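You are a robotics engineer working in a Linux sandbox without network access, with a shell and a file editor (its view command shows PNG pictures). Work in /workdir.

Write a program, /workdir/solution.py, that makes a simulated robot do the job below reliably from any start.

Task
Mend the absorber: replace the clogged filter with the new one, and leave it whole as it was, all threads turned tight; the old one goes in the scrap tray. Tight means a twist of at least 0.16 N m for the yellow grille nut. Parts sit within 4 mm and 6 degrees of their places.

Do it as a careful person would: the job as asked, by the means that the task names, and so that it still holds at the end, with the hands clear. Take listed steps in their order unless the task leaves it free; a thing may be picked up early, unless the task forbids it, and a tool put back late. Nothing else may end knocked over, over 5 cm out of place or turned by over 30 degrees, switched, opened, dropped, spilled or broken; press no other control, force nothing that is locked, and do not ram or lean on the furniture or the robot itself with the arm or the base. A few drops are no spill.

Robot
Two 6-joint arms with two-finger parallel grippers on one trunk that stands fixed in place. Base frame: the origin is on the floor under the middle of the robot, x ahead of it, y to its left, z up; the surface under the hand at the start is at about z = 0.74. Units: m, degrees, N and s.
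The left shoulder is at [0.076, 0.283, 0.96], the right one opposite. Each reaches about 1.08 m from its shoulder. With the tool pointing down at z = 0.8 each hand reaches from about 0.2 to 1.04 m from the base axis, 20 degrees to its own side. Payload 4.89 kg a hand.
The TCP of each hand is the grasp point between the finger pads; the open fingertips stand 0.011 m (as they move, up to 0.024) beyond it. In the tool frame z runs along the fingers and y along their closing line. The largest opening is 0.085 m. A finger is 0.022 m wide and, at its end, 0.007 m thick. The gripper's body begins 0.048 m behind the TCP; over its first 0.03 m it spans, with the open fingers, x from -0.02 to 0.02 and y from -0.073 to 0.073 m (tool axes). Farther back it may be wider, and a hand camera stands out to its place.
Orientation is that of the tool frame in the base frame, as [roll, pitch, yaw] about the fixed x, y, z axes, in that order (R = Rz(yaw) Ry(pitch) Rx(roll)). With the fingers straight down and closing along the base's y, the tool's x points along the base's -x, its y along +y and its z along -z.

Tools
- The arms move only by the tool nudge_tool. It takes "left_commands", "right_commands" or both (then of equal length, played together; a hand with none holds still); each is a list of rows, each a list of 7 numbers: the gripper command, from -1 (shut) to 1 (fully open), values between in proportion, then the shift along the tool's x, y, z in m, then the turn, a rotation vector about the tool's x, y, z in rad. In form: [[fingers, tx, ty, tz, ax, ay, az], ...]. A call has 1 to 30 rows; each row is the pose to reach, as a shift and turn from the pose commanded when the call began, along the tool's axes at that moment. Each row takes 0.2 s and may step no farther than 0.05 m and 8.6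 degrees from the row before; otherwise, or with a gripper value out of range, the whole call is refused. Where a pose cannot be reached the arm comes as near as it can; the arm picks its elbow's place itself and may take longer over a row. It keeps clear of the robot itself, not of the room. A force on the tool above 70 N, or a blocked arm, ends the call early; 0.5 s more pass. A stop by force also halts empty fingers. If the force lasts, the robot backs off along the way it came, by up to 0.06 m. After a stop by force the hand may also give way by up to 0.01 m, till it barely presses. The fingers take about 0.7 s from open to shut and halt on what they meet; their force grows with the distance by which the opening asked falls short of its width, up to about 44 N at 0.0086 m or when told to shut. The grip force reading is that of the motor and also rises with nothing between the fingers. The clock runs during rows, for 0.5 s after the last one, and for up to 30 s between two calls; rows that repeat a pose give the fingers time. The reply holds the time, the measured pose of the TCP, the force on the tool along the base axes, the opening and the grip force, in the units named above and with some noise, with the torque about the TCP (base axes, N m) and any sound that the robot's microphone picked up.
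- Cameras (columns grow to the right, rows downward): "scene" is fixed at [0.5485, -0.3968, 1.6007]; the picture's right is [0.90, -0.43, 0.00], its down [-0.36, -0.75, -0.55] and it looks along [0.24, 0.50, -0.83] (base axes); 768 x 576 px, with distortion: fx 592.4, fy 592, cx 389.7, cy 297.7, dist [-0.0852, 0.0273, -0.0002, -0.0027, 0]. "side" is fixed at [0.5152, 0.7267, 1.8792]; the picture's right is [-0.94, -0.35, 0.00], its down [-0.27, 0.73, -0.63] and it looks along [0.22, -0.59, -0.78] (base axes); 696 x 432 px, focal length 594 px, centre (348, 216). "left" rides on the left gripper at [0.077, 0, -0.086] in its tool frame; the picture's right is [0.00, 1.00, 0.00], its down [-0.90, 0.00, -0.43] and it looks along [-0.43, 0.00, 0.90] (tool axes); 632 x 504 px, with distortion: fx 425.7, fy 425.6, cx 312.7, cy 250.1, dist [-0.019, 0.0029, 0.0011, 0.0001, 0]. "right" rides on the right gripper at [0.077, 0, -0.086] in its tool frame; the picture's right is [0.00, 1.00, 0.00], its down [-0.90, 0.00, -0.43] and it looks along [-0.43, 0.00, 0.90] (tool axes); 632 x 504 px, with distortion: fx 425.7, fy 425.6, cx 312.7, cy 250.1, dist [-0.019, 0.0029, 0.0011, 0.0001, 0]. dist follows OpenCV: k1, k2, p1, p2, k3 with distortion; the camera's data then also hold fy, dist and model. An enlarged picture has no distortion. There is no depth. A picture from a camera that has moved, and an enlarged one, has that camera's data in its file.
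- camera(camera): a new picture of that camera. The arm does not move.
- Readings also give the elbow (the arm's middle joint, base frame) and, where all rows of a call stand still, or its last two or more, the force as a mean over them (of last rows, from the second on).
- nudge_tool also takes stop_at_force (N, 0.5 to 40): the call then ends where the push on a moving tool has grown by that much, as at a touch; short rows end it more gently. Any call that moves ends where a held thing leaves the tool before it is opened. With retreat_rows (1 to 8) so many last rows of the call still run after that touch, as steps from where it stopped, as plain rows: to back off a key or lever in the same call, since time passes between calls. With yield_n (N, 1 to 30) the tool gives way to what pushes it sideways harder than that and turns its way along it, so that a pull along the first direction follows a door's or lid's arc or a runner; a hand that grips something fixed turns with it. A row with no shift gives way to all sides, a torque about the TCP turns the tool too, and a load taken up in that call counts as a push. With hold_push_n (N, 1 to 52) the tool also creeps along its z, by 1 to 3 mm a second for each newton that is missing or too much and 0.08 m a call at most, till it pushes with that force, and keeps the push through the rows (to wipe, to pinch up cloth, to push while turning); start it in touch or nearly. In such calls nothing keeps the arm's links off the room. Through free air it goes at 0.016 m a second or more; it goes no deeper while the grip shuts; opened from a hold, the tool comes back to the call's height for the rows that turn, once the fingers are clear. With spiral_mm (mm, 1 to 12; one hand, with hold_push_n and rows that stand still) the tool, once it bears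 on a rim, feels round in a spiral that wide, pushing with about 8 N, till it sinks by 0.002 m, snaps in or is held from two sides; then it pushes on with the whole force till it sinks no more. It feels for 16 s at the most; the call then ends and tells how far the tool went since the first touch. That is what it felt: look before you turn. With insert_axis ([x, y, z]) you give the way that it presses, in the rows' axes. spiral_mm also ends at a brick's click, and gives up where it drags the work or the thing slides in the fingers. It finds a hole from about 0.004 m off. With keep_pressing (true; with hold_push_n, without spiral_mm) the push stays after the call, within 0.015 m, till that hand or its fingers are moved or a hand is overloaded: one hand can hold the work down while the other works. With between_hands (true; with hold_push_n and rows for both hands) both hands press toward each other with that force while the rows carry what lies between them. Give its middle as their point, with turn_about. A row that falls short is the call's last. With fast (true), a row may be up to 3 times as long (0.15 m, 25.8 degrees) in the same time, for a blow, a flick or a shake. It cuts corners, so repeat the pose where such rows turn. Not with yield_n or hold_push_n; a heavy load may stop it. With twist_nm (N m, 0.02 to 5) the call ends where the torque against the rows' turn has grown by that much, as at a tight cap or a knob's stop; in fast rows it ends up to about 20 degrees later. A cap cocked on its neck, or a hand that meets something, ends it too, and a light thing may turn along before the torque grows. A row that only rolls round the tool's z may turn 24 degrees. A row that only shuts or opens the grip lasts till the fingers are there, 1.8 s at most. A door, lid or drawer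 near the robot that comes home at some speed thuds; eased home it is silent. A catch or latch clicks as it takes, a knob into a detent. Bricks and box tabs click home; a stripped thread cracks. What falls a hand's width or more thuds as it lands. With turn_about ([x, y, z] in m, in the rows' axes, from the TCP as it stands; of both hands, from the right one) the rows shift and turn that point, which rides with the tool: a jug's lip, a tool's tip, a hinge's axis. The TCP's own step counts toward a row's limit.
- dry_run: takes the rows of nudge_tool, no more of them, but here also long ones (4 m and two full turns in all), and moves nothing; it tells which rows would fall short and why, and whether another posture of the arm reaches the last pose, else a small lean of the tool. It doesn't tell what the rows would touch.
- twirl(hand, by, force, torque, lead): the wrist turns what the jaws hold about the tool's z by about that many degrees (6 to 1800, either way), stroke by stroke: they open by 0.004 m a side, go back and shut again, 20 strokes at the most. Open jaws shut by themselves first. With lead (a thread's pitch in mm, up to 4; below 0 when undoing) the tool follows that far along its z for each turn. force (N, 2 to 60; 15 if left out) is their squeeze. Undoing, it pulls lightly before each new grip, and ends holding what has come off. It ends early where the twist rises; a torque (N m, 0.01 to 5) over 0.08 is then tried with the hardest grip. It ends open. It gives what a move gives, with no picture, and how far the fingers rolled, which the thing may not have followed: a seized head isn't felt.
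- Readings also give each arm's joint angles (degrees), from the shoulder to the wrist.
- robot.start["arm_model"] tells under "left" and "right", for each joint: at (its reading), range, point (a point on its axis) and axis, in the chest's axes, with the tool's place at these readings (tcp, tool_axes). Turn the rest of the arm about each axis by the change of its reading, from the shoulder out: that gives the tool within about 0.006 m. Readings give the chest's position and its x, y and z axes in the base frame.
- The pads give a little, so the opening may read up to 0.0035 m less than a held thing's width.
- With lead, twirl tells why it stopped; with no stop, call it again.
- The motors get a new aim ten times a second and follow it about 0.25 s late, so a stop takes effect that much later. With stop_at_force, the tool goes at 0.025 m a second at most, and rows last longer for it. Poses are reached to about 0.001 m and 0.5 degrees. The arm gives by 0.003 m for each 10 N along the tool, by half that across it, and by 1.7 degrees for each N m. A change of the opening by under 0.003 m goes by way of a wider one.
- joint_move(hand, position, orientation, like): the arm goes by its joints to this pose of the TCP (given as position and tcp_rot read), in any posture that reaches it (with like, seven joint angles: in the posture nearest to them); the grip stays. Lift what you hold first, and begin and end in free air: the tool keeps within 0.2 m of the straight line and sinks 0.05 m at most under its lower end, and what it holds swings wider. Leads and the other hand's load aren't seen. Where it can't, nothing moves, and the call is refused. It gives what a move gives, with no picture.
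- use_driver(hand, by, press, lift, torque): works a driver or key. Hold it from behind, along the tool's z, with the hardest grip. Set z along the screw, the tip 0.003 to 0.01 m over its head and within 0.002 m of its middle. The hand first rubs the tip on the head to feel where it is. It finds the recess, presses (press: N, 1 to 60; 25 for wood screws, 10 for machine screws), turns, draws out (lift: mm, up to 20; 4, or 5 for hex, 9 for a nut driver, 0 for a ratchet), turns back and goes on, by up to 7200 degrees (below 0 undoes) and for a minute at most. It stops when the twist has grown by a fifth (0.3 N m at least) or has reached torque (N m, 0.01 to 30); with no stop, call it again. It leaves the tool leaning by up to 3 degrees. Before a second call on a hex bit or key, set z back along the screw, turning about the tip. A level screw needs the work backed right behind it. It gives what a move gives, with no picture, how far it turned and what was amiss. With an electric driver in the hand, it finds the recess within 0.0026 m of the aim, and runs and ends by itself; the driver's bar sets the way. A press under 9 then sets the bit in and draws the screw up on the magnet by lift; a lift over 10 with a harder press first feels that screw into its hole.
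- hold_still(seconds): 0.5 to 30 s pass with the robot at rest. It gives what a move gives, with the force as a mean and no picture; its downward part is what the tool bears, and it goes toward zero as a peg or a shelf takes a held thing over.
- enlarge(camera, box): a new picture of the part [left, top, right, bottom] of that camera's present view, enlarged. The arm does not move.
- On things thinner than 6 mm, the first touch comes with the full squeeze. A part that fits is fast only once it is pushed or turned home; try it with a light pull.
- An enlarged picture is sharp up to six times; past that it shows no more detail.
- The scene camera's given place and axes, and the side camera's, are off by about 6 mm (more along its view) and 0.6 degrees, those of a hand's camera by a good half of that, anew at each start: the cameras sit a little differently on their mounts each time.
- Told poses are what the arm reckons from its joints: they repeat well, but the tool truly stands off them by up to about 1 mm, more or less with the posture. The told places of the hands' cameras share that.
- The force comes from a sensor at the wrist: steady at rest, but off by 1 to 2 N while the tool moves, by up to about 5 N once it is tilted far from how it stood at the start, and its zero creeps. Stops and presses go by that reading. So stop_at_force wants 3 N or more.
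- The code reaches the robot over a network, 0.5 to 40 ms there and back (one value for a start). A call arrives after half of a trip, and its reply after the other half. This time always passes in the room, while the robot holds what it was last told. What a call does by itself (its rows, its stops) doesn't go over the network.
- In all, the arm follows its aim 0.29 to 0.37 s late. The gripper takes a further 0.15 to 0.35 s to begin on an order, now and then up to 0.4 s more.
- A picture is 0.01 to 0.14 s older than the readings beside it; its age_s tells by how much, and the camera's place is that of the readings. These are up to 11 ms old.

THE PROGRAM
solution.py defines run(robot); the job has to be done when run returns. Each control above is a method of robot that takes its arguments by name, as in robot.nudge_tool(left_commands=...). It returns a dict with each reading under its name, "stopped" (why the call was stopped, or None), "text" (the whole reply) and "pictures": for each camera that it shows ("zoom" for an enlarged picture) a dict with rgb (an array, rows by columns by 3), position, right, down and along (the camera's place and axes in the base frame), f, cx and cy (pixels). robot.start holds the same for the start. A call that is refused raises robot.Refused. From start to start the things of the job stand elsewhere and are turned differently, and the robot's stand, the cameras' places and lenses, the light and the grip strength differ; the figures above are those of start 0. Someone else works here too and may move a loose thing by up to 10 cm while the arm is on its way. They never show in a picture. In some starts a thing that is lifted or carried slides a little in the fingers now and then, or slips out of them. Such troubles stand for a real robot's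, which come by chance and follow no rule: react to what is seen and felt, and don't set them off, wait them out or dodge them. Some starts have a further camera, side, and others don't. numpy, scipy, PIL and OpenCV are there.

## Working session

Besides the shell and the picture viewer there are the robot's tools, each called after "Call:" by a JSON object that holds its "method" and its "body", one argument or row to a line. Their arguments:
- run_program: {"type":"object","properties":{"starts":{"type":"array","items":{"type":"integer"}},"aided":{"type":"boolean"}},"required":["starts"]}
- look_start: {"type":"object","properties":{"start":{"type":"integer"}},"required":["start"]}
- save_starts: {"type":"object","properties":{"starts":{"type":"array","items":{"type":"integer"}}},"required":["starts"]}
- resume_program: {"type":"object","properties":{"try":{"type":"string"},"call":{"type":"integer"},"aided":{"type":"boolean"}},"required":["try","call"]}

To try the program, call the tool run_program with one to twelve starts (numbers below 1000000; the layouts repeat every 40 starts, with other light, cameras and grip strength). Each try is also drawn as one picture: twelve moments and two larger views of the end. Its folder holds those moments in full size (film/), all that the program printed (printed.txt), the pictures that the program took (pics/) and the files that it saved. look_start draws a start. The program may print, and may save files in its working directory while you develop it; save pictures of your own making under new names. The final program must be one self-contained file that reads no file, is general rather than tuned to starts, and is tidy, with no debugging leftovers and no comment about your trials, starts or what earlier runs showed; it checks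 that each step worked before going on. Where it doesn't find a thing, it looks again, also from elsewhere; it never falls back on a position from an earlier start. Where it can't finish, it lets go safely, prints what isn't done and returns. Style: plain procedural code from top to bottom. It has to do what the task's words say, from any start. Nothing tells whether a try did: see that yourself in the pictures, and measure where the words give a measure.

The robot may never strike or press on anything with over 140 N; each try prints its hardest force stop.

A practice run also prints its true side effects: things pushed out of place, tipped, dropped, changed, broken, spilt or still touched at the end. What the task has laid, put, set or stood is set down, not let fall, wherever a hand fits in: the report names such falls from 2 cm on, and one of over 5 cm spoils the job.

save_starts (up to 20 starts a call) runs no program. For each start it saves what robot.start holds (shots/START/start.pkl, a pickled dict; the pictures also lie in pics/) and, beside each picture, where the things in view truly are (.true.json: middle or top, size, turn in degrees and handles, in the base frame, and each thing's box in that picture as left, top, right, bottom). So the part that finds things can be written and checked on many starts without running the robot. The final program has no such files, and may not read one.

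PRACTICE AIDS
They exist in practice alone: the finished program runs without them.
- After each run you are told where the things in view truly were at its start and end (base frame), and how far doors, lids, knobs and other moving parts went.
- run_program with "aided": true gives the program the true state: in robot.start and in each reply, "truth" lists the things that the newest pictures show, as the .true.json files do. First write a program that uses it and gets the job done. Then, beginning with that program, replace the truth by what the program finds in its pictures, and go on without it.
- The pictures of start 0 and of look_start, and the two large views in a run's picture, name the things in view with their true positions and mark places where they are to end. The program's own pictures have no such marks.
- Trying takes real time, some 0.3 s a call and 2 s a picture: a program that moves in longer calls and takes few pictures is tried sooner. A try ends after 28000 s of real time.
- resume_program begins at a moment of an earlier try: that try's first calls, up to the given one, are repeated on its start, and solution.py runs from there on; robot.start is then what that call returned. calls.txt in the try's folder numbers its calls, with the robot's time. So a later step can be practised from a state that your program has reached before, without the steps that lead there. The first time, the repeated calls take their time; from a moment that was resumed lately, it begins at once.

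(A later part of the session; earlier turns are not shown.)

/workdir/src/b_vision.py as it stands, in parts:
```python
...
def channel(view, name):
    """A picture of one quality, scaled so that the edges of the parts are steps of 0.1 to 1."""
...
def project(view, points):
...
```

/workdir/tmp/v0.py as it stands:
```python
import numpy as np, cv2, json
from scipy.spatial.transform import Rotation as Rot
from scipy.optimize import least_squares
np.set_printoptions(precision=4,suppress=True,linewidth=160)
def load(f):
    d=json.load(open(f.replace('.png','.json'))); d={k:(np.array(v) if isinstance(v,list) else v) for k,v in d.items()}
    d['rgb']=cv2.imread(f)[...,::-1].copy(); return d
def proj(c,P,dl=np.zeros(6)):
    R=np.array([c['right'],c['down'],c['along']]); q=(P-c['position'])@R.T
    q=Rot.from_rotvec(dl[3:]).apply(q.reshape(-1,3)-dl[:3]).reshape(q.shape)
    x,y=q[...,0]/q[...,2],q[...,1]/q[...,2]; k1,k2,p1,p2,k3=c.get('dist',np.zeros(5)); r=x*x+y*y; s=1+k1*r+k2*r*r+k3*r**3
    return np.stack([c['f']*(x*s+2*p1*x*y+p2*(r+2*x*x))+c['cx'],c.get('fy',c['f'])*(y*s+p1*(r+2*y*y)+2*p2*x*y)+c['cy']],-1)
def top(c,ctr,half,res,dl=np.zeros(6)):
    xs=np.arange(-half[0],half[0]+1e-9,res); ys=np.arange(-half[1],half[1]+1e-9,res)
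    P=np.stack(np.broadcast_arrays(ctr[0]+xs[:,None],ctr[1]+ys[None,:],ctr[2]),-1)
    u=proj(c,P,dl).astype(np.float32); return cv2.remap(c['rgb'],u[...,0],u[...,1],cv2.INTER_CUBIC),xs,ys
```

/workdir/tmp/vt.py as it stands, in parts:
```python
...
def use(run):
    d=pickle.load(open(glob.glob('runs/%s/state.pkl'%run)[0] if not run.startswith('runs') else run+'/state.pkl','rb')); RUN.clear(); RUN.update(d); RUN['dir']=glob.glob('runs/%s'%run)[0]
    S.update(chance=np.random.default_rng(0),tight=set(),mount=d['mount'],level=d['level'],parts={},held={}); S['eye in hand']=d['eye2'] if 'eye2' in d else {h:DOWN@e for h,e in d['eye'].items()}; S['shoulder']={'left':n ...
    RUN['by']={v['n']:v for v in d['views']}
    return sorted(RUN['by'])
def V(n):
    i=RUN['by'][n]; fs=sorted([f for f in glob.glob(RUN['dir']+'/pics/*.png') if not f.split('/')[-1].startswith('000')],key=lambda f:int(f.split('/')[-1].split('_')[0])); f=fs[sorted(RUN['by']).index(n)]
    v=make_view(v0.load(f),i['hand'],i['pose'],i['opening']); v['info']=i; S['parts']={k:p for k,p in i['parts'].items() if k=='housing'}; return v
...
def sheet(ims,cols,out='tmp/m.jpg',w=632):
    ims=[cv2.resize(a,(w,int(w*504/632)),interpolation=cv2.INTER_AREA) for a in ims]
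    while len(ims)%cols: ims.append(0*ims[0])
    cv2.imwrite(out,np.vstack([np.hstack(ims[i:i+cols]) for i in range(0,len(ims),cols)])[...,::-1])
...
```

```bash
cd /workdir && cat src/e_plan.py; cat build.sh; cat src/dev_shim.py
```

```text
# ---------------------------------------------------------------- choosing places and grips

# Where parts are best kept while they are out, relative to the housing; the mat decides if they can.
PARKING = {"left nut": (-0.13, 0.04), "right nut": (-0.13, -0.04), "grille": (0.035, 0.28),
           "dust filter": (-0.11, 0.35), "new filter": (-0.1, 0.0), "clogged filter": (-0.1, 0.0)}
SEATS = {"left nut": (0, STUD_SPAN, PLATE + NUT_HEIGHT), "right nut": (0, -STUD_SPAN, PLATE + NUT_HEIGHT),
         "grille": (0, 0, PLATE), "dust filter": (0, 0, POCKET_FLOOR + 2 * FILTER_HEIGHT),
         "new filter": (0, 0, POCKET_FLOOR + FILTER_HEIGHT), "clogged filter": (0, 0, POCKET_FLOOR + FILTER_HEIGHT)}
CELL = 0.002
ROOM = 0.018  # how much wider than a part the fingers open to go round it


def seat(name):
    """Where a part sits in the whole absorber."""
    return S["parts"]["housing"] @ frame(*SEATS[name])


def footprint(points, name, pose, margin):
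    return (np.abs(carry(inv(pose), points)[..., :2]) < np.add(SHAPES[name]["half"], margin)).all(-1)


def map_mat(views):
    """Note which cells of the surface round the housing look like bare mat."""
    x, y = np.meshgrid(np.arange(-0.3, 0.3, CELL), np.arange(-0.5, 0.5, CELL), indexing="ij")
    S["cells"] = carry(S["parts"]["housing"], np.stack([x, y, 0 * x + MAT], -1))
    S["bare"] = np.zeros(x.shape, bool)
    for view in views:
        pixels = project(view, S["cells"])
        bare = sample(view["clear"], pixels, cv2.BORDER_CONSTANT) > 0.99
        near = bare & (np.abs(x) < 0.16) & (np.abs(y) < 0.4)
        for quality, tolerance in (("blue", 0.1), ("black", 0.5)):
            values = sample(channel(view, quality), pixels)
            bare &= np.abs(values - np.median(values[near])) < tolerance
        S["bare"] |= bare
    for name in ("tray", "new filter"):
        S["bare"] |= footprint(S["cells"], name, S["parts"][name], 0.008)


def free_spots(name):
    """The poses in which a part can lie on the mat with room round it."""
    free = S["bare"].copy()
    for other, pose in S["parts"].items():
        if other != name:
            free &= ~footprint(S["cells"], other, pose, 0.002)
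    x, y = np.meshgrid(*[np.arange(-65, 66) * CELL] * 2, indexing="ij")
    spots = []
    for yaw in np.arange(0, 180, 30) + yaw_of(S["parts"]["housing"]):
        outline = footprint(np.stack([x, y, 0 * x], -1), name, frame(yaw=yaw - yaw_of(S["parts"]["housing"])),
                            0.02 if "nut" in name else 0.009)
        misses = cv2.filter2D((~free).astype(np.float32), -1, outline.astype(np.float32))
        for cell in S["cells"][::6, ::6][misses[::6, ::6] < 0.5]:
            spots += [frame(*cell[:2], S["level"] + MAT + SHAPES[name]["height"], yaw + flip) for flip in (0, 180)]
    return np.array(spots).reshape(-1, 4, 4)


def destinations(name, place):
    """The poses that a part may take at a place, and what each costs."""
    if place == "mat":
        poses = free_spots(name)
        above = frame(z=0.06) @ poses
        poses = poses[np.maximum(posture("left", above)[1], posture("right", above)[1]) > 0.01]
        if name != "clogged filter":
            poses = poses[posture(fitter(name), frame(z=0.06) @ poses)[1] > 0.005]
        wish = carry(S["parts"]["housing"], (*PARKING[name], 0))
        costs = 20 * np.linalg.norm(poses[:, :2, 3] - wish[:2], axis=1)
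    elif place == "tray":
        floor = raised(S["parts"]["tray"], TRAY_FLOOR - MAT + FILTER_HEIGHT - SHAPES["tray"]["height"])
        poses, costs = np.array([floor @ frame(yaw=yaw) for yaw in (0, 90, 180, 270)]), np.zeros(4)
    elif "nut" in name:
        poses, costs = np.array([seat(name) @ frame(yaw=yaw) for yaw in range(0, 360, 30)]), np.zeros(12)
    else:
        poses, costs = np.array([seat(name), seat(name) @ frame(yaw=180)]), np.array([0, 2.0])
    return poses, costs + (1 - poses[:, :3, 0] @ S["parts"][name][:3, 0]) * (0.1 if "nut" in name else 1)


def fitter(name):
    """The hand that fits a part: the left one, unless the right one reaches its seat better."""
    spare = {hand: posture(hand, raised(seat(name), 0.03))[1] for hand in SIDE}
    return "left" if spare["left"] > min(0.006, spare["right"]) else "right"


def grips(name):
    """The ways to hold a part: the hand's pose on it, the width, a cost, and if it is firm enough for fitting."""
    if "nut" in name:
        lines = [(frame(yaw=yaw), 0.028, 0.013, (0,), 0) for yaw in range(0, 180, 30)]
    elif name == "grille":
        lines = [(frame(z=HANDLE_HEIGHT, yaw=90), 0.0128, 0.013, (0, -0.012, 0.012), 0)]
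    else:
        lines = [(frame(), 0.012, 0.0095, (0, -0.015, 0.015, -0.03, 0.03), 0)]
        lines += [(frame(yaw=yaw) @ frame(y=0.0535), 0.003, 0.0095, (-0.03, 0.03), 6) for yaw in (0, 90, 180, 270)]
    ways = []
    for middle, width, depth, offsets, cost in lines:
        for flip, offset, lean in product((0, 180), offsets, range(-35, 36, 5)):
            tips = middle @ frame(yaw=flip) @ frame(x=offset, z=0.011 * abs(np.sin(np.radians(lean))) - depth)
            ways.append(dict(pose=tips @ motion(turn=(0, lean, 0)) @ frame(z=fingertip(width)), width=width,
                             cost=cost + 50 * abs(offset) + 0.1 * abs(lean),
                             firm=abs(offset) < 0.02 and abs(lean) <= (0 if "nut" in name else 15)))
    return ways


def hand_corners(width):
    """Corners of the fingers, the gripper, its camera and the wrist, in the hand's frame."""
    half = (width + ROOM) / 2
    pairs = [(0.011, half + 0.008, -0.023), (0.016, half + 0.03, 0.015), (0.02, 0.073, 0.048), (0.02, 0.03, 0.048),
             (0.045, 0.045, 0.1), (0.06, 0.06, 0.17)]
    corners = [(a * x, b * y, z) for x, y, z in pairs for a in (-1, 1) for b in (-1, 1)]
    return np.array(corners + [(x, y, z) for x, z in ((-0.06, 0.06), (-0.1, 0.07)) for y in (-0.025, 0, 0.025)])


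def feasible(hand, poses, name, width):
    """Which of these poses the hand reaches, with room to lift, and without meeting another thing."""
    heading, spare = posture(hand, frame(z=0.005 if "nut" in name else 0.035) @ poses)
    rolls = wrap(np.degrees(np.arctan2(-poses[:, 0, 1], poses[:, 1, 1])) - heading)
    good = (spare > 0.001) & (np.abs(rolls) < ROLL_LIMIT)
    corners = np.einsum("nij,kj->nki", poses[good, :3, :3], hand_corners(width)) + poses[good, None, :3, 3]
    hit = corners[..., 2] < S["level"] - HOUSING_ABOVE_TABLE + 0.001
    for other, pose in S["parts"].items():
        if other != name:
            local = carry(inv(pose), corners)
            inside = np.abs(local[..., :2]).max(-1) < SHAPES[other].get("hollow", 0)
            hit |= footprint(corners, other, pose, 0.004) & ~inside & (local[..., 2] < 0.0015)
    good[good] = ~hit.any(1)
    return good, 0.2 * (rolls / 90) ** 2 + 0.025 * tilt_of(poses) + 150 * np.maximum(0.008 - spare, 0)


def plan(name, place, setbacks):
    """The easiest way to take a part to a place, varied after setbacks: hand, grip and pose, or None."""
    poses, costs = destinations(name, place)
    ways = [grip for grip in grips(name) if grip["firm"] or place != "housing"]
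    for grip in ways:
        grip["cost"] += S["chance"].uniform(0, 1.5 * max(setbacks - 1, 0))
    best, least = None, np.inf
    for grip in sorted(ways, key=lambda grip: grip["cost"]):
        for hand in SIDE:
            if not len(poses) or grip["cost"] + costs.min() >= least:
                continue
            good, strain = feasible(hand, (S["parts"][name] @ grip["pose"])[None], name, grip["width"])
            if good[0]:
                good, strains = feasible(hand, poses @ grip["pose"], name, grip["width"])
                total = np.where(good, grip["cost"] + strain[0] + strains + costs + 0.5 * (hand == "right"), np.inf)
                if total.min() < least:
                    best, least = (hand, grip, poses[total.argmin()]), total.min()
    return best
#!/bin/sh
cd /workdir
if [ "$1" = final ]; then cat src/[a-f]_*.py > solution.py; else cat src/[a-f]_*.py src/dev_shim.py > solution.py; fi
python -m pyflakes solution.py 2>/dev/null | head; python -c "import ast;ast.parse(open('/workdir/solution.py').read())"; wc -l solution.py


# ================================================================ dev shim
import pickle as _pk, time as _time, traceback as _tb
np.set_printoptions(precision=4, suppress=True, linewidth=200)
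_LOG = open('log.txt', 'w')
_N = [0]
_TR = {}
def log(*a): print(*a, file=_LOG, flush=True)
def P(T):
    if T is None: return 'None'
    l, y = lean_and_yaw(T); return '[%.4f %.4f %.4f] yaw %.1f lean %.1f %.1f' % (*T[:3, 3], y, *l[:2])
_order = order
_TN = {'grille': 'blue grille', 'dust filter': 'white dust filter', 'left nut': 'yellow grille nut', 'right nut': 'yellow grille nut', 'tray': 'scrap tray', 'housing': 'absorber housing'}
def truth_of(name):
    return [t for t in _TR.get('now', []) if t['name'] == _TN.get(name, name)]
def tstr(name):
    return ' '.join('T%s yaw %s tilt %s' % (t.get('centre', t.get('top')), t.get('yaw'), t.get('tilt')) for t in truth_of(name))
def order(control, **kw):
    r = _order(control, **kw); _N[0] += 1
    if 'truth' in r: _TR['now'] = r['truth']
    if control == 'nudge_tool':
        h = 'left' if 'left_commands' in kw else 'right'; rows = kw[h + '_commands']
        log('   %d t%.0f %s n%d %s F%s Tz%s w%.4f q6 %.0f %s %s' % (_N[0], r['time_s'], h[0], len(rows), P(hand_pose(h)), r.get(h + '_mean force', r[h + '_ft_force']), r[h + '_torque'][2], r[h + '_grip_width'], r[h + '_joint angles'][6], {k: v for k, v in kw.items() if 'commands' not in k and k != 'turn_about'} or '', ('STOP ' + r['stopped'].replace('the force on the tool changed by as much as was asked', 'touch').replace('; the commanded pose is now the measured one', '')[:110]) if r['stopped'] else ''))
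        for l in r['text'].split('\n'):
            if not l.startswith(('left_', 'right_', 'chest', 'time_s', 'stopped')) and 'joints allow' not in l and l.strip(): log('      |', l[:200])
    return r
_picture = picture
_VIEWS = []
def picture(hand):
    v = _picture(hand); v['n'] = _N[0]
    log('   %d picture %s' % (_N[0], hand))
    _VIEWS.append(dict(n=_N[0], hand=hand, opening=opening(hand), mount=dict(S['mount']), level=S['level'], truth=_TR.get('now'), held=dict(S['held']), parts={k: p.copy() for k, p in S['parts'].items()}, pose=hand_pose(hand)))
    return v
_recognise = recognise
def recognise(view, name, around, radius, *a, **k):
    t = _time.time(); p = _recognise(view, name, around, radius, *a, **k)
    log('  recognise', name, 'r', radius, P(p), '' if p is None else np.round(agreement(view, name, p), 2), tstr(name), '%.1fs' % (_time.time() - t))
    return p
def _wrap(name, show=lambda r: r):
    f = globals()[name]
    def g(*a, **k):
        log('>', name, *[P(x) if isinstance(x, np.ndarray) and x.shape == (4, 4) else x for x in a if isinstance(x, (str, float, int, np.ndarray))])
        try: r = f(*a, **k)
        except Trouble as e:
            log('!', name, e); raise
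        if r is not None: log('<', name, P(r) if isinstance(r, np.ndarray) and r.shape == (4, 4) else show(r))
        return r
    globals()[name] = g
for _n in ('solve_mount', 'touch_handle', 'locate', 'pick', 'put', 'unscrew', 'screw_on', 'in_hand', 'find_stud', 'tighten', 'set_aside', 'start_thread', 'let_go', 'in_place'):
    if _n in globals(): _wrap(_n)
_in_hand = in_hand
def in_hand(hand, view):
    name = S['held'][hand]['name']; at = view['at']
    for t in truth_of(name):
        c = carry(inv(at), t['centre'])
        if np.linalg.norm(c) < 0.06: log('  true in hand', name, c, 'yaw', t.get('yaw'), 'tilt', t.get('tilt'), 'nominal', P(S['held'][hand]['pose']))
    log('  nominal', P(S['held'][hand]['pose']))
    r = _in_hand(hand, view)
    log('  agreement', np.round(agreement(view, name, at @ r), 2))
    return r
_SNAPS = {}
_STEP = [None]
def _snap(word):
    _SNAPS[_N[0]] = _pk.dumps(dict(S={k: v for k, v in S.items() if k not in ('robot', 'readings', 'cells')}, step=_STEP[0]))
    log(word, _N[0], *(_STEP[0] or ()))
_bring = bring
def bring(name, place):
    _STEP[0] = (name, place); _snap('snapshot')
    _DROP['armed'] = DROPS and _DROP['rng'].random() < (DROPS.get(name, 0))
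    return _bring(name, place)
_seek = seek
def seek(name):
    _snap('seeksnap'); p = _seek(name)
    log('< seek', name, P(p), 'tilt %.1f' % tilt_of(p), 'centre', carry(p, (0, 0, -SHAPES[name]['height'] / 2)), tstr(name))
    return p
_likeliest = likeliest
def likeliest(views, name, around, radius):
    t = _time.time(); p, w = _likeliest(views, name, around, radius)
    log('  likeliest', name, len(views), P(p), 'worth %.2f' % w, tstr(name), '%.1fs' % (_time.time() - t))
    return p, w
DROPS = {}
_DROP = dict(armed=False, rng=np.random.default_rng(0))
_order2 = order
def order(control, **kw):
    if control == 'nudge_tool' and _DROP['armed']:
        h = 'left' if 'left_commands' in kw else 'right'; rows = kw[h + '_commands']
        if S['held'].get(h) and len(rows) >= 7:
            _DROP['armed'] = False
            k = int(_DROP['rng'].integers(1, len(rows) - 3)); w = 2 * (S['held'][h]['width'] + 0.012) / OPEN - 1
            log('DROP', S['held'][h]['name'], 'row', k, 'of', len(rows))
            _order2(control, **{h + '_commands': rows[:k] + [[w] + list(r[1:]) for r in rows[k:k + 3]]})
            return _order2(control, **{h + '_commands': [[-1, 0, 0, 0, 0, 0, 0]] * 3})
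    return _order2(control, **kw)
RESUME = None
def _resume(robot):
    import base64, zlib
    d = _pk.loads(zlib.decompress(base64.b64decode(RESUME[1])))
    _N[0] = RESUME[0]
    S.clear(); S.update(chance=np.random.default_rng(0), tight=set()); S.update(d['S']); S.update(robot=robot, readings=dict(robot.start))
    if 'bare' in S:
        x, y = np.meshgrid(np.arange(-0.3, 0.3, CELL), np.arange(-0.5, 0.5, CELL), indexing="ij")
        S["cells"] = carry(S["parts"]["housing"], np.stack([x, y, 0 * x + MAT], -1))
    if 'probe' in globals(): return probe(robot)
    globals()['begin'] = lambda r: None
    globals()['survey'] = lambda: None
    del STEPS[:STEPS.index(tuple(d['step']))]
    _run(robot)
_plan = plan
def plan(name, place, setbacks):
    r = _plan(name, place, setbacks)
    log('  plan', name, place, None if r is None else (r[0], P(r[1]['pose']), r[1]['width'], P(r[2])))
    return r
_solve = solve_mount
def solve_mount(hand, views, give):
    g = _solve(hand, views, give)
    log('  residuals', [round(float(np.abs(misfit(v, g, match_edges(v, 'grille', g, 2.5))).mean()), 2) for v in views], [round(float(agreement(v, 'grille', g)[0]), 2) for v in views])
    return g
_run = run
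def run(robot):
    t = _time.time()
    _DROP['rng'] = np.random.default_rng(int(1e4 * abs(sum(robot.start['left_position']) + sum(robot.start['right_position']))))
    try: _resume(robot) if RESUME else _run(robot)
    except Exception: log(_tb.format_exc()); raise
    finally:
        _pk.dump(dict(views=_VIEWS, mount=S.get('mount'), eye2=S.get('eye in hand'), level=S.get('level'), parts=S.get('parts'), bare=S.get('bare'), snaps=_SNAPS), open('state.pkl', 'wb'))
        log('real', _time.time() - t, 'calls', _N[0])
```

```bash
cd /workdir && cat src/f_hands.py
```

```text
# ---------------------------------------------------------------- picking up and setting down

HELD = (30, 30, 10, 15, 15, 30)  # how far a part's pose in the fingers may give
ASIDE = [(0, 0), (0.0015, 0), (-0.0015, 0), (0, 0.0015), (0, -0.0015)]  # successive aims at a tight fit


def pick(name, hand, grip):
    """Look once more from close by, grip the part and lift it."""
    S["fingers"][hand] = grip["width"] + ROOM
    travel(hand, within_reach(hand, backed(S["parts"][name] @ grip["pose"], 0.06)))
    view = picture(hand)
    pose = fit([view], name, S["parts"][name], FLAT, (12, 7, 4, 2.5))
    if merit(view, name, pose) < 0.45:
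        raise Trouble(f"the {name} is no longer where it was seen")
    goal = remember(name, pose) @ grip["pose"]
    move(hand, backed(goal, 0.025))
    if feel(hand, goal, 5, 0.003) and hand_pose(hand)[2, 3] > goal[2, 3] + 0.003:
        raise Trouble(f"the fingers met something on their way to the {name}")
    set_fingers(hand, 0)
    if not gripping(hand, grip["width"]):
        raise Trouble(f"the fingers shut to {opening(hand):.4f} m, which is not the {name}")
    lift(name, hand, grip)


def lift(name, hand, grip):
    stuck = feel(hand, within_reach(hand, raised(hand_pose(hand), 0.025), 0.001), 12, 0.005)
    if stuck or not gripping(hand, grip["width"]):
        raise Trouble(f"the {name} did not come up with the fingers")
    S["held"][hand] = dict(name=name, width=grip["width"], pose=inv(grip["pose"]))


def in_hand(hand, view):
    """The pose of the held part in the hand, as the picture shows it."""
    held = S["held"][hand]
    name, at = held["name"], view["at"]
    best, best_share = None, 0.5
    for turn, shift in product((0,) if "nut" in name else (0, 8, -8, 16, -16), (0, 0.004, -0.004, 0.008, -0.008)):
        guess = at @ motion((shift, 0, 0), (0, turn, 0)) @ held["pose"]
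        pose = fit([view], name, guess, FLAT if "nut" in name else HELD, (12, 8, 5, 4, 2.5))
        share, in_view = agreement(view, name, pose)
        if share > best_share and in_view > 0.15:
            best, best_share = pose, share
        if best_share > 0.8:
            break
    if best is None:
        raise Trouble(f"the picture does not show how the {name} lies in the fingers")
    held["pose"] = inv(at) @ best
    return held["pose"]


def land(hand, goal, slack):
    """Lower what is held till it rests, giving way to the side; gives its height over the goal."""
    free = press(hand)
    stuck = 0
    while stuck < 3:
        before = hand_pose(hand)[2, 3]
        touched = feel(hand, raised(goal, -0.005))
        at = hand_pose(hand)
        if not touched or at[2, 3] < goal[2, 3] + slack:
            break
        stuck += 1 if at[2, 3] > before - 0.001 else 0.25
        push = (press(hand, 0.001) - free)[:2]
        press(hand, aside=np.clip(0.0004 * push, -0.001, 0.001))
        goal = frame(*hand_pose(hand)[:2, 3] - goal[:2, 3]) @ goal
    return hand_pose(hand)[2, 3] - goal[2, 3]


def release(hand, width):
    """Open the fingers a little and draw them up."""
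    held = S["held"].pop(hand, None)
    if held:
        pose = hand_pose(hand) @ held["pose"]
        S["parts"][held["name"]] = frame(*pose[:2, 3], S["level"] + MAT + SHAPES[held["name"]]["height"], yaw_of(pose))
    set_fingers(hand, width + ROOM)
    move(hand, within_reach(hand, backed(hand_pose(hand), 0.03), 0.001), 0.01)


def put(hand, target, place):
    """Set the held part down in a pose; lets go, and tells so, only when it is felt to rest there."""
    held = S["held"][hand]
    name = held["name"]
    rim_height = {"mat": MAT + 0.005, "tray": MAT + 0.022, "housing": STUD_TOP if name == "grille" else 0.002}[place]
    clear = S["level"] + rim_height + SHAPES[name]["height"] + 0.008 - target[2, 3]
    travel(hand, within_reach(hand, raised(target @ inv(held["pose"]), clear + 0.02)))
    for aim in ASIDE if place == "housing" else ASIDE[:1]:
        goal = frame(*aim) @ target @ inv(in_hand(hand, picture(hand)))
        if place == "housing":
            feel(hand, within_reach(hand, raised(goal, clear), 0.0005), 6, 0.005)
            rests = -0.003 < land(hand, goal, 0.002) < 0.005
        else:
            feel(hand, raised(goal, -0.008), 4, 0.003)
            rests = abs(hand_pose(hand)[2, 3] - goal[2, 3]) < (0.003 if place == "tray" else 0.006)
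        if rests:
            release(hand, held["width"])
            S["parts"][name] = target
            return True
        move(hand, within_reach(hand, raised(goal, clear + 0.02)), 0.005)
    return False


def set_aside(hand):
    """Set the held part down on a free spot of the mat."""
    held = S["held"][hand]
    for _ in range(4):
        spots, costs = destinations(held["name"], "mat")
        good, strains = feasible(hand, spots @ inv(held["pose"]), held["name"], held["width"])
        if not good.any():
            break
        spot = spots[np.where(good, costs + strains, np.inf).argmin()]
        if put(hand, spot, "mat"):
            return
        S["bare"] &= ~footprint(S["cells"], held["name"], spot, 0)
    raise Trouble(f"there is no room on the mat for the {held['name']}")


def let_go(hand):
    """After a trouble: set down what a hand still holds, and draw the hand up."""
    held = S["held"].get(hand)
    try:
        if held and gripping(hand, held["width"]):
            set_aside(hand)
    except Trouble:
        if hand in S["held"] and gripping(hand, held["width"]):
            at = hand_pose(hand)
            follow(hand, line(hand, at, raised(at, S["level"] - HOUSING_ABOVE_TABLE - at[2, 3]), 0.003), stop_at_force=4)
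    if hand in S["held"] or hand_pose(hand)[2, 3] < S["level"] + CRUISE - 0.03:
        release(hand, min(opening(hand), OPEN - ROOM))


# ---------------------------------------------------------------- the nuts

NUT_GRIP = dict(pose=frame(z=fingertip(0.028) - 0.013), width=0.028)
THREAD = 0.0055  # how far a nut travels between the start of the thread and its seat
STROKE = 2 * ROLL_LIMIT


def on_stud(name):
    return "nut" in name and gap(S["parts"][name], seat(name)) < 0.005


def over_nut(hand, nut, turn, axis=(0, 0)):
    """The upright hand's pose on a nut, with the last joint turned so far and the nut's axis at (x, y)."""
    pose = frame(*nut[:3, 3]) @ NUT_GRIP["pose"]
    return pose @ frame(yaw=posture(hand, pose)[0] + turn) @ frame(-axis[0], -axis[1])


def regrip(hand, nut, turn):
    """Open round a nut, roll to the start of a stroke and shut again; gives the twist read when open."""
    goal = over_nut(hand, nut, turn)
    if opening(hand) < NUT_GRIP["width"] + 0.005:
        set_fingers(hand, NUT_GRIP["width"] + 0.014)
    back = wrist_yaw(hand, hand_pose(hand)) - wrist_yaw(hand, goal)
    if abs(back) > 5:
        roll(hand, back, carry(inv(hand_pose(hand)), nut[:3, 3]))
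    move(hand, goal)
    zero = S["readings"][hand + "_torque"][2]
    set_fingers(hand, 0)
    if not gripping(hand, NUT_GRIP["width"]):
        raise Trouble(f"the fingers shut to {opening(hand):.4f} m, which is not the nut")
    return zero


def on_thread(hand, weight):
    """Pull lightly at the gripped nut: does it hold the hand back?"""
    for _ in range(3):
        before = hand_pose(hand)[2, 3]
        pull = weight - press(hand, -0.0015)[2]
        if hand_pose(hand)[2, 3] < before + 0.0006 and pull > 2:
            press(hand, 0.001)
            return True
    return False


def unscrew(name, hand):
    """Turn a nut off its stud, stroke by stroke, and lift it."""
    start = over_nut(hand, S["parts"][name], -ROLL_LIMIT)
    S["fingers"][hand] = NUT_GRIP["width"] + ROOM
    travel(hand, within_reach(hand, raised(start, 0.022), 0.0005))
    weight = press(hand)[2]
    if feel(hand, start, 5, 0.003):
        raise Trouble(f"the fingers met something on their way to the {name}")
    for _ in range(12):
        regrip(hand, S["parts"][name], -ROLL_LIMIT)
        stopped = roll(hand, -STROKE)
        if stopped:
            raise Trouble(f"undoing the {name} was stopped: {stopped}")
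        S["parts"][name] = raised(S["parts"][name], PITCH * STROKE / 360)
        if S["parts"][name][2, 3] > seat(name)[2, 3] + THREAD - 0.001 and not on_thread(hand, weight):
            return lift(name, hand, NUT_GRIP)
    raise Trouble(f"the {name} does not come off")


def find_stud(name, view):
    """The seat of a nut, corrected by where the picture shows the tip of its stud."""
    tip = raised(seat(name), STUD_TOP - PLATE - NUT_HEIGHT)
    for guess in search(view, "stud", tip, 0.005, count=2):
        pose = fit([view], "stud", guess, FLAT, (4, 2.5))
        if merit(view, "stud", pose) > 0.7:
            return frame(*pose[:2, 3], seat(name)[2, 3])
    return seat(name)


def start_thread(name, hand):
    """Set the held nut on its stud and turn it till it is felt to have caught; gives the nut's seat."""
    for aim in ASIDE:
        travel(hand, within_reach(hand, raised(over_nut(hand, seat(name), ROLL_LIMIT), 0.035)))
        view = picture(hand)
        axis, home = in_hand(hand, view)[:2, 3], find_stud(name, view)
        if np.linalg.norm(axis) > 0.002:
            raise Trouble(f"the {name} has slid in the fingers")
        goal = frame(*aim) @ over_nut(hand, raised(home, THREAD), ROLL_LIMIT, axis)
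        move(hand, within_reach(hand, raised(goal, 0.008), 0.0005), 0.01)
        weight = press(hand)[2]
        if abs(land(hand, goal, 0.001)) < 0.004:
            press(hand, 0.0015)
            roll(hand, STROKE, axis, twist_nm=0.1)
            if on_thread(hand, weight):
                S["held"].pop(hand)
                S["parts"][name] = raised(home, THREAD - PITCH * STROKE / 360)
                return home
    raise Trouble(f"the {name} does not catch on its thread")


def tighten(hand, zero):
    """Turn the gripped nut on in small steps; tells whether the twist has reached TIGHT."""
    twists = [0, 0]
    while min(twists[-2:]) < TIGHT:
        pose = hand_pose(hand)
        at_limit = wrist_yaw(hand, pose) - posture(hand, pose)[0] < -ROLL_LIMIT - 12
        if at_limit or (len(twists) > 14 and np.mean(twists[-3:]) < 0.08):
            return False
        roll(hand, 2 if twists[-1] > TIGHT - 0.05 else 5)
        twists.append(S["readings"][hand + "_torque"][2] - zero)
    return True


def screw_on(name, hand):
    """Run the held nut down its stud and tighten it."""
    home = start_thread(name, hand)
    angle, snug = STROKE, False
    for _ in range(12):
        S["parts"][name] = raised(home, max(THREAD - PITCH * angle / 360, 0))
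        zero = regrip(hand, raised(S["parts"][name], 0.0005), ROLL_LIMIT)
        before = wrist_yaw(hand, hand_pose(hand))
        press(hand, 0.0005)
        snug = snug or bool(roll(hand, STROKE, twist_nm=0.1))
        tight = snug and tighten(hand, zero)
        angle += before - wrist_yaw(hand, hand_pose(hand))
        if tight:
            release(hand, NUT_GRIP["width"])
            if PITCH * angle / 360 < THREAD - 0.002:
                raise Trouble(f"the {name} jammed after {angle / 360:.1f} turns")
            S["parts"][name] = home
            S["tight"].add(name)
            return
        snug = snug and S["readings"][hand + "_torque"][2] - zero > 0.08
    raise Trouble(f"the {name} does not get tight")


# ---------------------------------------------------------------- the job

STEPS = [("left nut", "mat"), ("right nut", "mat"), ("grille", "mat"), ("dust filter", "mat"),
         ("clogged filter", "tray"), ("new filter", "housing"), ("dust filter", "housing"),
         ("grille", "housing"), ("right nut", "housing"), ("left nut", "housing")]


def lies_low(name):
    """Does a part lie level on the mat, the table or the floor of the tray?"""
    return corner_heights(name, S["parts"][name]).max() < TRAY_FLOOR + SHAPES[name]["height"] + 0.003


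def seated(name):
    offset = inv(seat(name)) @ S["parts"][name]
    square = "nut" in name or abs(wrap(yaw_of(offset), 180)) < 4 and tilt_of(offset) < 2
    return square and np.abs(offset[:3, 3]).max() < 0.003


def in_place(name, place):
    """Is a part, as it was just seen, where it belongs?"""
    if place == "housing":
        return seated(name) and ("nut" not in name or name in S["tight"])
    if place == "tray":
        return lies_low(name) and gap(S["parts"][name], locate("tray")) < 0.025
    return lies_low(name)


def carry_once(name, place, setbacks):
    """Take a part to a place; to the mat instead, if it lies askew or if no one grip serves."""
    if on_stud(name):
        unscrew(name, fitter(name))
        return set_aside(fitter(name))
    if not lies_low(name) and not seated(name):
        place = "mat"
    if place == "tray":
        locate("tray")
    way = plan(name, place, setbacks)
    if way is None:
        way, place = plan(name, "mat", setbacks), "mat"
    if way is None:
        raise Trouble(f"neither hand can grip the {name} where it lies")
    hand, grip, target = way
    if place == "housing" and "nut" not in name:
        target = inv(S["parts"]["housing"]) @ target
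        target = locate("housing", hand, yaw_of(S["parts"]["housing"] @ target @ grip["pose"])) @ target
    pick(name, hand, grip)
    if place == "mat":
        set_aside(hand)
    elif "nut" in name:
        screw_on(name, hand)
    elif not put(hand, target, place):
        raise Trouble(f"the {name} does not come to rest in the {place}")


def bring(name, place):
    """Get a part to a place, beginning anew from where it lies whenever something goes wrong."""
    reason, setbacks, in_doubt = f"the {name} does not stay where it is set", 0, False
    for _ in range(14):
        try:
            if in_doubt:
                seek(name)
            else:
                locate(name, fitter(name) if on_stud(name) else None)
            if (place == "mat" or not in_doubt) and in_place(name, place):
                return
            carry_once(name, place, setbacks)
            in_doubt = False
        except (Trouble, S["robot"].Refused) as trouble:
            reason, setbacks, in_doubt = trouble, setbacks + 1, True
            print(f"Starting over with the {name}: {trouble}.")
            for hand in SIDE:
                let_go(hand)
    raise Trouble(reason)


def survey():
    """Find the absorber, the tray, the new filter and the free room on the mat."""
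    find_absorber()
    housing = S["parts"]["housing"]
    for name in ("left nut", "right nut", "dust filter", "clogged filter"):
        S["parts"][name] = seat(name)
    views = [look(hand, housing @ frame(-0.06, 0.22 * SIDE[hand], MAT), 0.33) for hand in ("left", "right")]
    for name in ("tray", "new filter"):
        S["parts"][name] = raised(housing, MAT + SHAPES[name]["height"])
        for view in views[::-1]:
            guess = recognise(view, name, S["parts"][name], 0.45, least=0.45)
            if guess is not None:
                S["parts"][name] = guess
                break
        locate(name)
    map_mat(views)


def begin(robot):
    start = robot.start
    S.clear()
    S.update(robot=robot, readings=dict(start), mount={}, parts={}, held={}, tight=set(), level=TABLE + HOUSING_ABOVE_TABLE)
    S["chance"] = np.random.default_rng(0)
    S["fingers"] = {hand: OPEN for hand in SIDE}
    S["shoulder"] = {hand: np.add(start["chest position"], start["arm_model"][hand]["point"][0]) for hand in SIDE}
    S["eye in hand"] = {hand: inv(hand_pose(hand)) @ eye_of(start["pictures"][hand]) for hand in SIDE}


def run(robot):
    begin(robot)
    done = {}
    try:
        survey()
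        for step in STEPS + [("clogged filter", "tray")]:  # at the end, one more look into the tray
            done[step] = False
            bring(*step)
            done[step] = True
        print("The filter is changed, the absorber is whole and both nuts are tight.")
    except (Trouble, robot.Refused) as trouble:
        print(f"Stopped: {trouble}.")
        print("Not done: " + ", ".join(f"{name} to the {place}" for name, place in STEPS if not done.get((name, place))))
    for hand in SIDE:
        let_go(hand)
        rest(hand)
```

```bash
cd /workdir && cat tmp/q7.py; cat tmp/vt.py; cat tmp/res.py; for r in 022_start1 022_start6 022_start20 022_start11 022_start38; do echo == $r; grep -h -E "likeliest .* nut|< seek .* nut|seeksnap.*nut" runs/$r/log.txt | cut -c1-190 | head -9; done; ls runs | tail -14
```

```text
exec(open('tmp/vt.py').read())
import re
def pose_of(l):
    m=re.search(r'\[(\S+) (\S+) (\S+)\] yaw (\S+) lean (\S+) (\S+)',l); a=[float(x) for x in m.groups()]
    T=frame(*a[:3]); T[:3,:3]=(motion(turn=(a[4],a[5],0))@frame(yaw=a[3]))[:3,:3]; return T
ims=[]
for d in sorted(sum([glob.glob('runs/'+a) for a in sys.argv[1:]],[])):
    use(d[5:]); L=open(d+'/log.txt').read().split('\n'); pics=[]; seen=set()
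    for l in L:
        if ' picture ' in l and l.startswith('   '): pics.append(int(l.split()[0]))
        if l.startswith('< seek') and ' nut' in l:
            T=pose_of(l); vs=[V(n) for n in pics[-2:]]
            tr=min([t for t in vs[1]['info']['truth'] if 'nut' in t['name']],key=lambda t:np.linalg.norm(np.array(t['centre'])-T[:3,3]))
            k=(tuple(tr['centre']),tr['tilt'])
            if k in seen: continue
            seen.add(k); t=time.time(); p,w=fit_nut(vs,T)
            print(d[5:],pics[-2],'true tilt',tr['tilt'],'got %.0f'%tilt_of(p),'err',np.round(1e3*(carry(p,(0,0,-.008))-tr['centre']),1),'w %.2f'%w,'%.0fs'%(time.time()-t),flush=True)
import sys,json,time,glob,pickle; sys.path.insert(0,'tmp')
import v0
for _f in sorted(glob.glob('src/[a-f]_*.py')): exec(open(_f).read())
np.set_printoptions(precision=4,suppress=True,linewidth=170)
RUN={}
def use(run):
    d=pickle.load(open(glob.glob('runs/%s/state.pkl'%run)[0] if not run.startswith('runs') else run+'/state.pkl','rb')); RUN.clear(); RUN.update(d); RUN['dir']=glob.glob('runs/%s'%run)[0]
    S.update(chance=np.random.default_rng(0),tight=set(),mount=d['mount'],level=d['level'],parts={},held={}); S['eye in hand']=d['eye2'] if 'eye2' in d else {h:DOWN@e for h,e in d['eye'].items()}; S['shoulder']={'left':np.array([0.06,0.42,0.96]),'right':np.array([0.06,-0.42,0.96])}
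    RUN['by']={v['n']:v for v in d['views']}
    return sorted(RUN['by'])
def V(n):
    i=RUN['by'][n]; fs=sorted([f for f in glob.glob(RUN['dir']+'/pics/*.png') if not f.split('/')[-1].startswith('000')],key=lambda f:int(f.split('/')[-1].split('_')[0])); f=fs[sorted(RUN['by']).index(n)]
    v=make_view(v0.load(f),i['hand'],i['pose'],i['opening']); v['info']=i; S['parts']={k:p for k,p in i['parts'].items() if k=='housing'}; return v
def draw(v,items=(),z=1,crop=None):
    im=v['rgb'].copy(); im[v['clear']<0.5]=(im[v['clear']<0.5]*0.8+[0,30,0]).astype(np.uint8)
    im=cv2.resize(im,None,fx=z,fy=z,interpolation=cv2.INTER_CUBIC)
    for shape,pose in items:
        if pose is None: continue
        m=match_edges(v,shape,pose,3); good=(m[3]>0.2)&(np.abs(misfit(v,pose,m))<1.3*m[3])
        if len(good)==0: continue
        for p,g in zip(project(v,carry(pose,m[0])),good): cv2.circle(im,tuple(((p+.5)*z*16-8).round().astype(int)),20,(0,255,0) if g else (255,0,255),-1,cv2.LINE_AA,4)
    if crop:
        c=(project(v,items[0][1][:3,3])*z).astype(int); a,b=crop*z,int(crop*z*504/632); im=np.pad(im,((b,b),(a,a),(0,0)))[c[1]:c[1]+2*b,c[0]:c[0]+2*a]
    return im
def sheet(ims,cols,out='tmp/m.jpg',w=632):
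    ims=[cv2.resize(a,(w,int(w*504/632)),interpolation=cv2.INTER_AREA) for a in ims]
    while len(ims)%cols: ims.append(0*ims[0])
    cv2.imwrite(out,np.vstack([np.hstack(ims[i:i+cols]) for i in range(0,len(ims),cols)])[...,::-1])
def P(T):
    if T is None: return 'None'
    l,y=lean_and_yaw(T); return '[%.4f %.4f %.4f] yaw %.2f lean %.2f %.2f'%(*T[:3,3],y,*l[:2])
# usage: res.py RUN CALL [probe.py]  -> appends the snapshot to a dev build
import sys,pickle,base64,zlib,subprocess
run,call=sys.argv[1],int(sys.argv[2])
d=pickle.load(open('/workdir/runs/%s/state.pkl'%run,'rb'))
if 'snaps' in d and d['snaps']: b=d['snaps'][max(k for k in d['snaps'] if k<=call)]
else:
    import numpy as np
    v=[v for v in d['views'] if v['n']<=call][-1]
    b=pickle.dumps(dict(S={'mount':d['mount'],'eye in tool':d['eye'],'level':d['level'],'parts':v['parts'],'held':v['held'],'fingers':{'left':0.085,'right':0.085},'shoulder':{'left':np.array([0.06,0.42,0.96]),'right':np.array([0.06,-0.42,0.96])}},step=None))
subprocess.run(['/workdir/build.sh'])
with open('/workdir/solution.py','a') as f:
    f.write('RESUME = (%d, %r)\n'%(call,base64.b64encode(zlib.compress(b)).decode()))
    if len(sys.argv)>3: f.write(open(sys.argv[3]).read())
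== 022_start1
seeksnap 92 left nut mat
  likeliest left nut 1 [0.6876 0.1097 0.7687] yaw 0.0 lean 0.0 0.0 worth 0.85 T[0.688, 0.109, 0.76] yaw 79.0 tilt 0 T[0.82, -0.003, 0.839] yaw -90.0 tilt 0 4.8s
  likeliest left nut 2 [0.6874 0.1096 0.7687] yaw 0.0 lean 0.0 0.0 worth 1.00 T[0.688, 0.109, 0.76] yaw 79.0 tilt 0 T[0.82, -0.003, 0.839] yaw -90.0 tilt 0 11.8s
< seek left nut [0.6874 0.1096 0.7687] yaw 0.0 lean 0.0 0.0 tilt 0.0 centre [0.6874 0.1096 0.7607] T[0.688, 0.109, 0.76] yaw 79.0 tilt 0 T[0.82, -0.003, 0.839] yaw -90.0 tilt 0
seeksnap 148 right nut mat
  likeliest right nut 1 [0.6871 0.0462 0.7576] yaw -146.2 lean 85.9 3.2 worth 0.74 T[0.688, 0.109, 0.76] yaw 79.0 tilt 0 T[0.686, 0.047, 0.766] yaw 3.0 tilt 90 11.4s
  likeliest right nut 2 [0.6858 0.0458 0.7661] yaw -146.2 lean 87.8 3.1 worth 0.61 T[0.688, 0.109, 0.76] yaw 79.0 tilt 0 T[0.686, 0.047, 0.766] yaw 3.0 tilt 90 24.5s
< seek right nut [0.6858 0.0458 0.7661] yaw 33.8 lean 87.8 3.1 tilt 87.8 centre [0.6855 0.0538 0.7657] T[0.688, 0.109, 0.76] yaw 79.0 tilt 0 T[0.686, 0.047, 0.766] yaw 3.0 tilt 90
seeksnap 161 right nut mat
== 022_start6
seeksnap 92 left nut mat
  likeliest left nut 1 [0.8450 0.0743 0.8067] yaw 0.0 lean 0.0 0.0 worth 0.44 T[0.711, 0.228, 0.766] yaw 88.0 tilt 90 T[0.82, 0.097, 0.839] yaw -90.0 tilt 0 4.5s
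  likeliest left nut 1 [0.7168 0.2289 0.7618] yaw 9.9 lean 1.5 97.8 worth 0.75 T[0.711, 0.228, 0.766] yaw 88.0 tilt 90 T[0.82, 0.097, 0.839] yaw -90.0 tilt 0 6.5s
  likeliest left nut 2 [0.7193 0.2278 0.7675] yaw 112.7 lean 0.8 85.6 worth 0.72 T[0.711, 0.228, 0.766] yaw 88.0 tilt 90 T[0.82, 0.097, 0.839] yaw -90.0 tilt 0 9.0s
< seek left nut [0.7193 0.2278 0.7675] yaw 112.7 lean 0.8 85.6 tilt 85.6 centre [0.7113 0.2278 0.7669] T[0.711, 0.228, 0.766] yaw 88.0 tilt 90 T[0.82, 0.097, 0.839] yaw -90.0 tilt 0
seeksnap 101 left nut mat
  likeliest left nut 1 [0.7117 0.2280 0.7574] yaw -0.0 lean -2.8 -86.3 worth 0.71 T[0.711, 0.228, 0.766] yaw 88.0 tilt 90 T[0.82, 0.097, 0.839] yaw -90.0 tilt 0 5.5s
  likeliest left nut 2 [0.7094 0.2281 0.7671] yaw 124.9 lean -2.5 -85.3 worth 0.67 T[0.711, 0.228, 0.766] yaw 88.0 tilt 90 T[0.82, 0.097, 0.839] yaw -90.0 tilt 0 10.2s
< seek left nut [0.7094 0.2281 0.7671] yaw 124.9 lean -2.5 -85.3 tilt 85.3 centre [0.7174 0.2279 0.7665] T[0.711, 0.228, 0.766] yaw 88.0 tilt 90 T[0.82, 0.097, 0.839] yaw -90.0 tilt 0
== 022_start20
seeksnap 88 left nut mat
  likeliest left nut 1 [0.7838 0.2983 0.7622] yaw -0.0 lean -3.6 12.3 worth 0.99 T[0.783, 0.298, 0.76] yaw -45.0 tilt 180 T[0.92, 0.147, 0.839] yaw -90.0 tilt 0 8.7s
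  likeliest left nut 2 [0.7841 0.2983 0.7643] yaw -0.1 lean -2.8 13.0 worth 0.95 T[0.783, 0.298, 0.76] yaw -45.0 tilt 180 T[0.92, 0.147, 0.839] yaw -90.0 tilt 0 16.1s
< seek left nut [0.7841 0.2983 0.7643] yaw -0.1 lean -2.8 13.0 tilt 13.3 centre [0.7822 0.2979 0.7565] T[0.783, 0.298, 0.76] yaw -45.0 tilt 180 T[0.92, 0.147, 0.839] yaw -90.0 tilt 0
seeksnap 377 left nut housing
  likeliest left nut 1 [0.7841 0.2975 0.7633] yaw -0.0 lean 1.4 13.4 worth 1.00 T[0.783, 0.298, 0.76] yaw -45.0 tilt 180 T[0.921, 0.146, 0.839] yaw -71.0 tilt 0 11.4s
  likeliest left nut 2 [0.7841 0.2983 0.7635] yaw -79.2 lean -1.1 13.1 worth 0.98 T[0.783, 0.298, 0.76] yaw -45.0 tilt 180 T[0.921, 0.146, 0.839] yaw -71.0 tilt 0 23.9s
< seek left nut [0.7841 0.2983 0.7635] yaw -79.2 lean -1.1 13.1 tilt 13.2 centre [0.7823 0.2981 0.7557] T[0.783, 0.298, 0.76] yaw -45.0 tilt 180 T[0.921, 0.146, 0.839] yaw -71.0 tilt 0
seeksnap 389 left nut housing
== 022_start11
seeksnap 88 left nut mat
  likeliest left nut 1 [0.8304 0.2821 0.8434] yaw 0.0 lean 0.0 0.0 worth 1.00 T[0.829, 0.282, 0.839] yaw 167.0 tilt 0 T[0.87, 0.147, 0.839] yaw -90.0 tilt 0 5.0s
  likeliest left nut 2 [0.8288 0.2822 0.8478] yaw -0.0 lean 0.0 0.0 worth 0.97 T[0.829, 0.282, 0.839] yaw 167.0 tilt 0 T[0.87, 0.147, 0.839] yaw -90.0 tilt 0 10.3s
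< seek left nut [0.8288 0.2822 0.8478] yaw 180.0 lean 0.0 0.0 tilt 0.0 centre [0.8288 0.2822 0.8398] T[0.829, 0.282, 0.839] yaw 167.0 tilt 0 T[0.87, 0.147, 0.839] yaw -90.0 tilt 0
seeksnap 353 right nut housing
  likeliest right nut 1 [0.7860 0.1621 0.7567] yaw 0.0 lean -16.2 -23.6 worth 1.00 T[0.738, 0.259, 0.76] yaw 167.0 tilt 0 T[0.786, 0.161, 0.765] yaw 39.0 tilt 158 10.5s
  likeliest right nut 2 [0.7845 0.1614 0.7687] yaw -24.1 lean -7.5 -25.1 worth 0.87 T[0.738, 0.259, 0.76] yaw 167.0 tilt 0 T[0.786, 0.161, 0.765] yaw 39.0 tilt 158 20.0s
< seek right nut [0.7845 0.1614 0.7687] yaw 155.9 lean -7.5 -25.1 tilt 26.1 centre [0.7879 0.1604 0.7615] T[0.738, 0.259, 0.76] yaw 167.0 tilt 0 T[0.786, 0.161, 0.765] yaw 39.0 tilt 158
seeksnap 363 right nut housing
== 022_start38
seeksnap 324 right nut housing
  likeliest right nut 1 [0.7162 -0.0243 0.7685] yaw 0.0 lean -39.2 3.0 worth 1.00 T[0.687, 0.06, 0.76] yaw 74.0 tilt 0 T[0.716, -0.029, 0.762] yaw 107.0 tilt 39 7.9s
  likeliest right nut 2 [0.7164 -0.0238 0.7697] yaw -132.5 lean -39.8 4.3 worth 0.98 T[0.687, 0.06, 0.76] yaw 74.0 tilt 0 T[0.716, -0.029, 0.762] yaw 107.0 tilt 39 23.7s
< seek right nut [0.7164 -0.0238 0.7697] yaw 47.5 lean -39.8 4.3 tilt 40.1 centre [ 0.7158 -0.0289  0.7636] T[0.687, 0.06, 0.76] yaw 74.0 tilt 0 T[0.716, -0.029, 0.762] yaw 107.0 tilt 39
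seeksnap 336 right nut housing
  likeliest right nut 1 [0.7162 -0.0242 0.7697] yaw -0.0 lean -39.6 3.7 worth 1.00 T[0.687, 0.06, 0.76] yaw 74.0 tilt 0 T[0.716, -0.029, 0.762] yaw 107.0 tilt 39 5.7s
  likeliest right nut 2 [0.7162 -0.0242 0.7695] yaw 124.3 lean -39.5 4.6 worth 0.98 T[0.687, 0.06, 0.76] yaw 74.0 tilt 0 T[0.716, -0.029, 0.762] yaw 107.0 tilt 39 21.7s
< seek right nut [0.7162 -0.0242 0.7695] yaw 124.3 lean -39.5 4.6 tilt 39.8 centre [ 0.7156 -0.0293  0.7633] T[0.687, 0.06, 0.76] yaw 74.0 tilt 0 T[0.716, -0.029, 0.762] yaw 107.0 tilt 39
seeksnap 432 left nut housing
021_start0
021_start3
022_start1
022_start11
022_start13
022_start14
022_start20
022_start21
022_start25
022_start29
022_start38
022_start5
022_start6
022_start9
```

```bash
cd /workdir && cat > tmp/q8.py <<'EOF'
exec(open('tmp/vt.py').read())
ims=[]
for run,n in (('022_start5',379),('022_start11',357),('022_start20',92),('022_start1',152)):
    ns=use(run); k=min(range(len(ns)),key=lambda i:abs(ns[i]-n))
    for m in ns[k:k+2]:
        v=V(m); tr=[t for t in v['info']['truth'] if 'nut' in t['name']]
        tr=min(tr,key=lambda t:np.linalg.norm(np.array(t['centre'])[:2]-v['at'][:2,3]))
        c=project(v,np.array(tr['centre']))
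        rgb=cv2.getRectSubPix(v['rgb'],(126,100),c); br=cv2.getRectSubPix(channel(v,'brown'),(126,100),c)
        print(run,m,tr['tilt'],np.percentile(br,[10,50,75,85,92,97]))
        ims+= [cv2.resize(rgb,None,fx=3,fy=3,interpolation=cv2.INTER_CUBIC), cv2.resize(cv2.applyColorMap(np.clip((br+0.3)*170,0,255).astype(np.uint8),cv2.COLORMAP_JET)[...,::-1].copy(),None,fx=3,fy=3)]
sheet(ims,4,w=378)
EOF
python tmp/q8.py
```

```text
022_start5 379 0 [-0.1231 -0.111  -0.1048  0.3463  0.5791  0.6068]
022_start5 381 0 [-0.1126 -0.1028 -0.0976  0.2884  0.4242  0.4574]
022_start11 357 158 [-0.0291  0.0039  0.191   0.4355  0.7696  0.8826]
022_start11 359 158 [-0.0255  0.1277  0.2276  0.4554  0.6276  0.689 ]
022_start20 92 180 [-0.171  -0.1584 -0.1493  0.3057  0.652   0.6734]
022_start20 94 180 [-0.1688 -0.1597 -0.153   0.3061  0.6727  0.7021]
022_start1 152 90 [0.0416 0.0449 0.0482 0.0734 0.5749 0.8085]
022_start1 154 90 [0.0434 0.0478 0.0528 0.1286 0.5914 0.8265]
```

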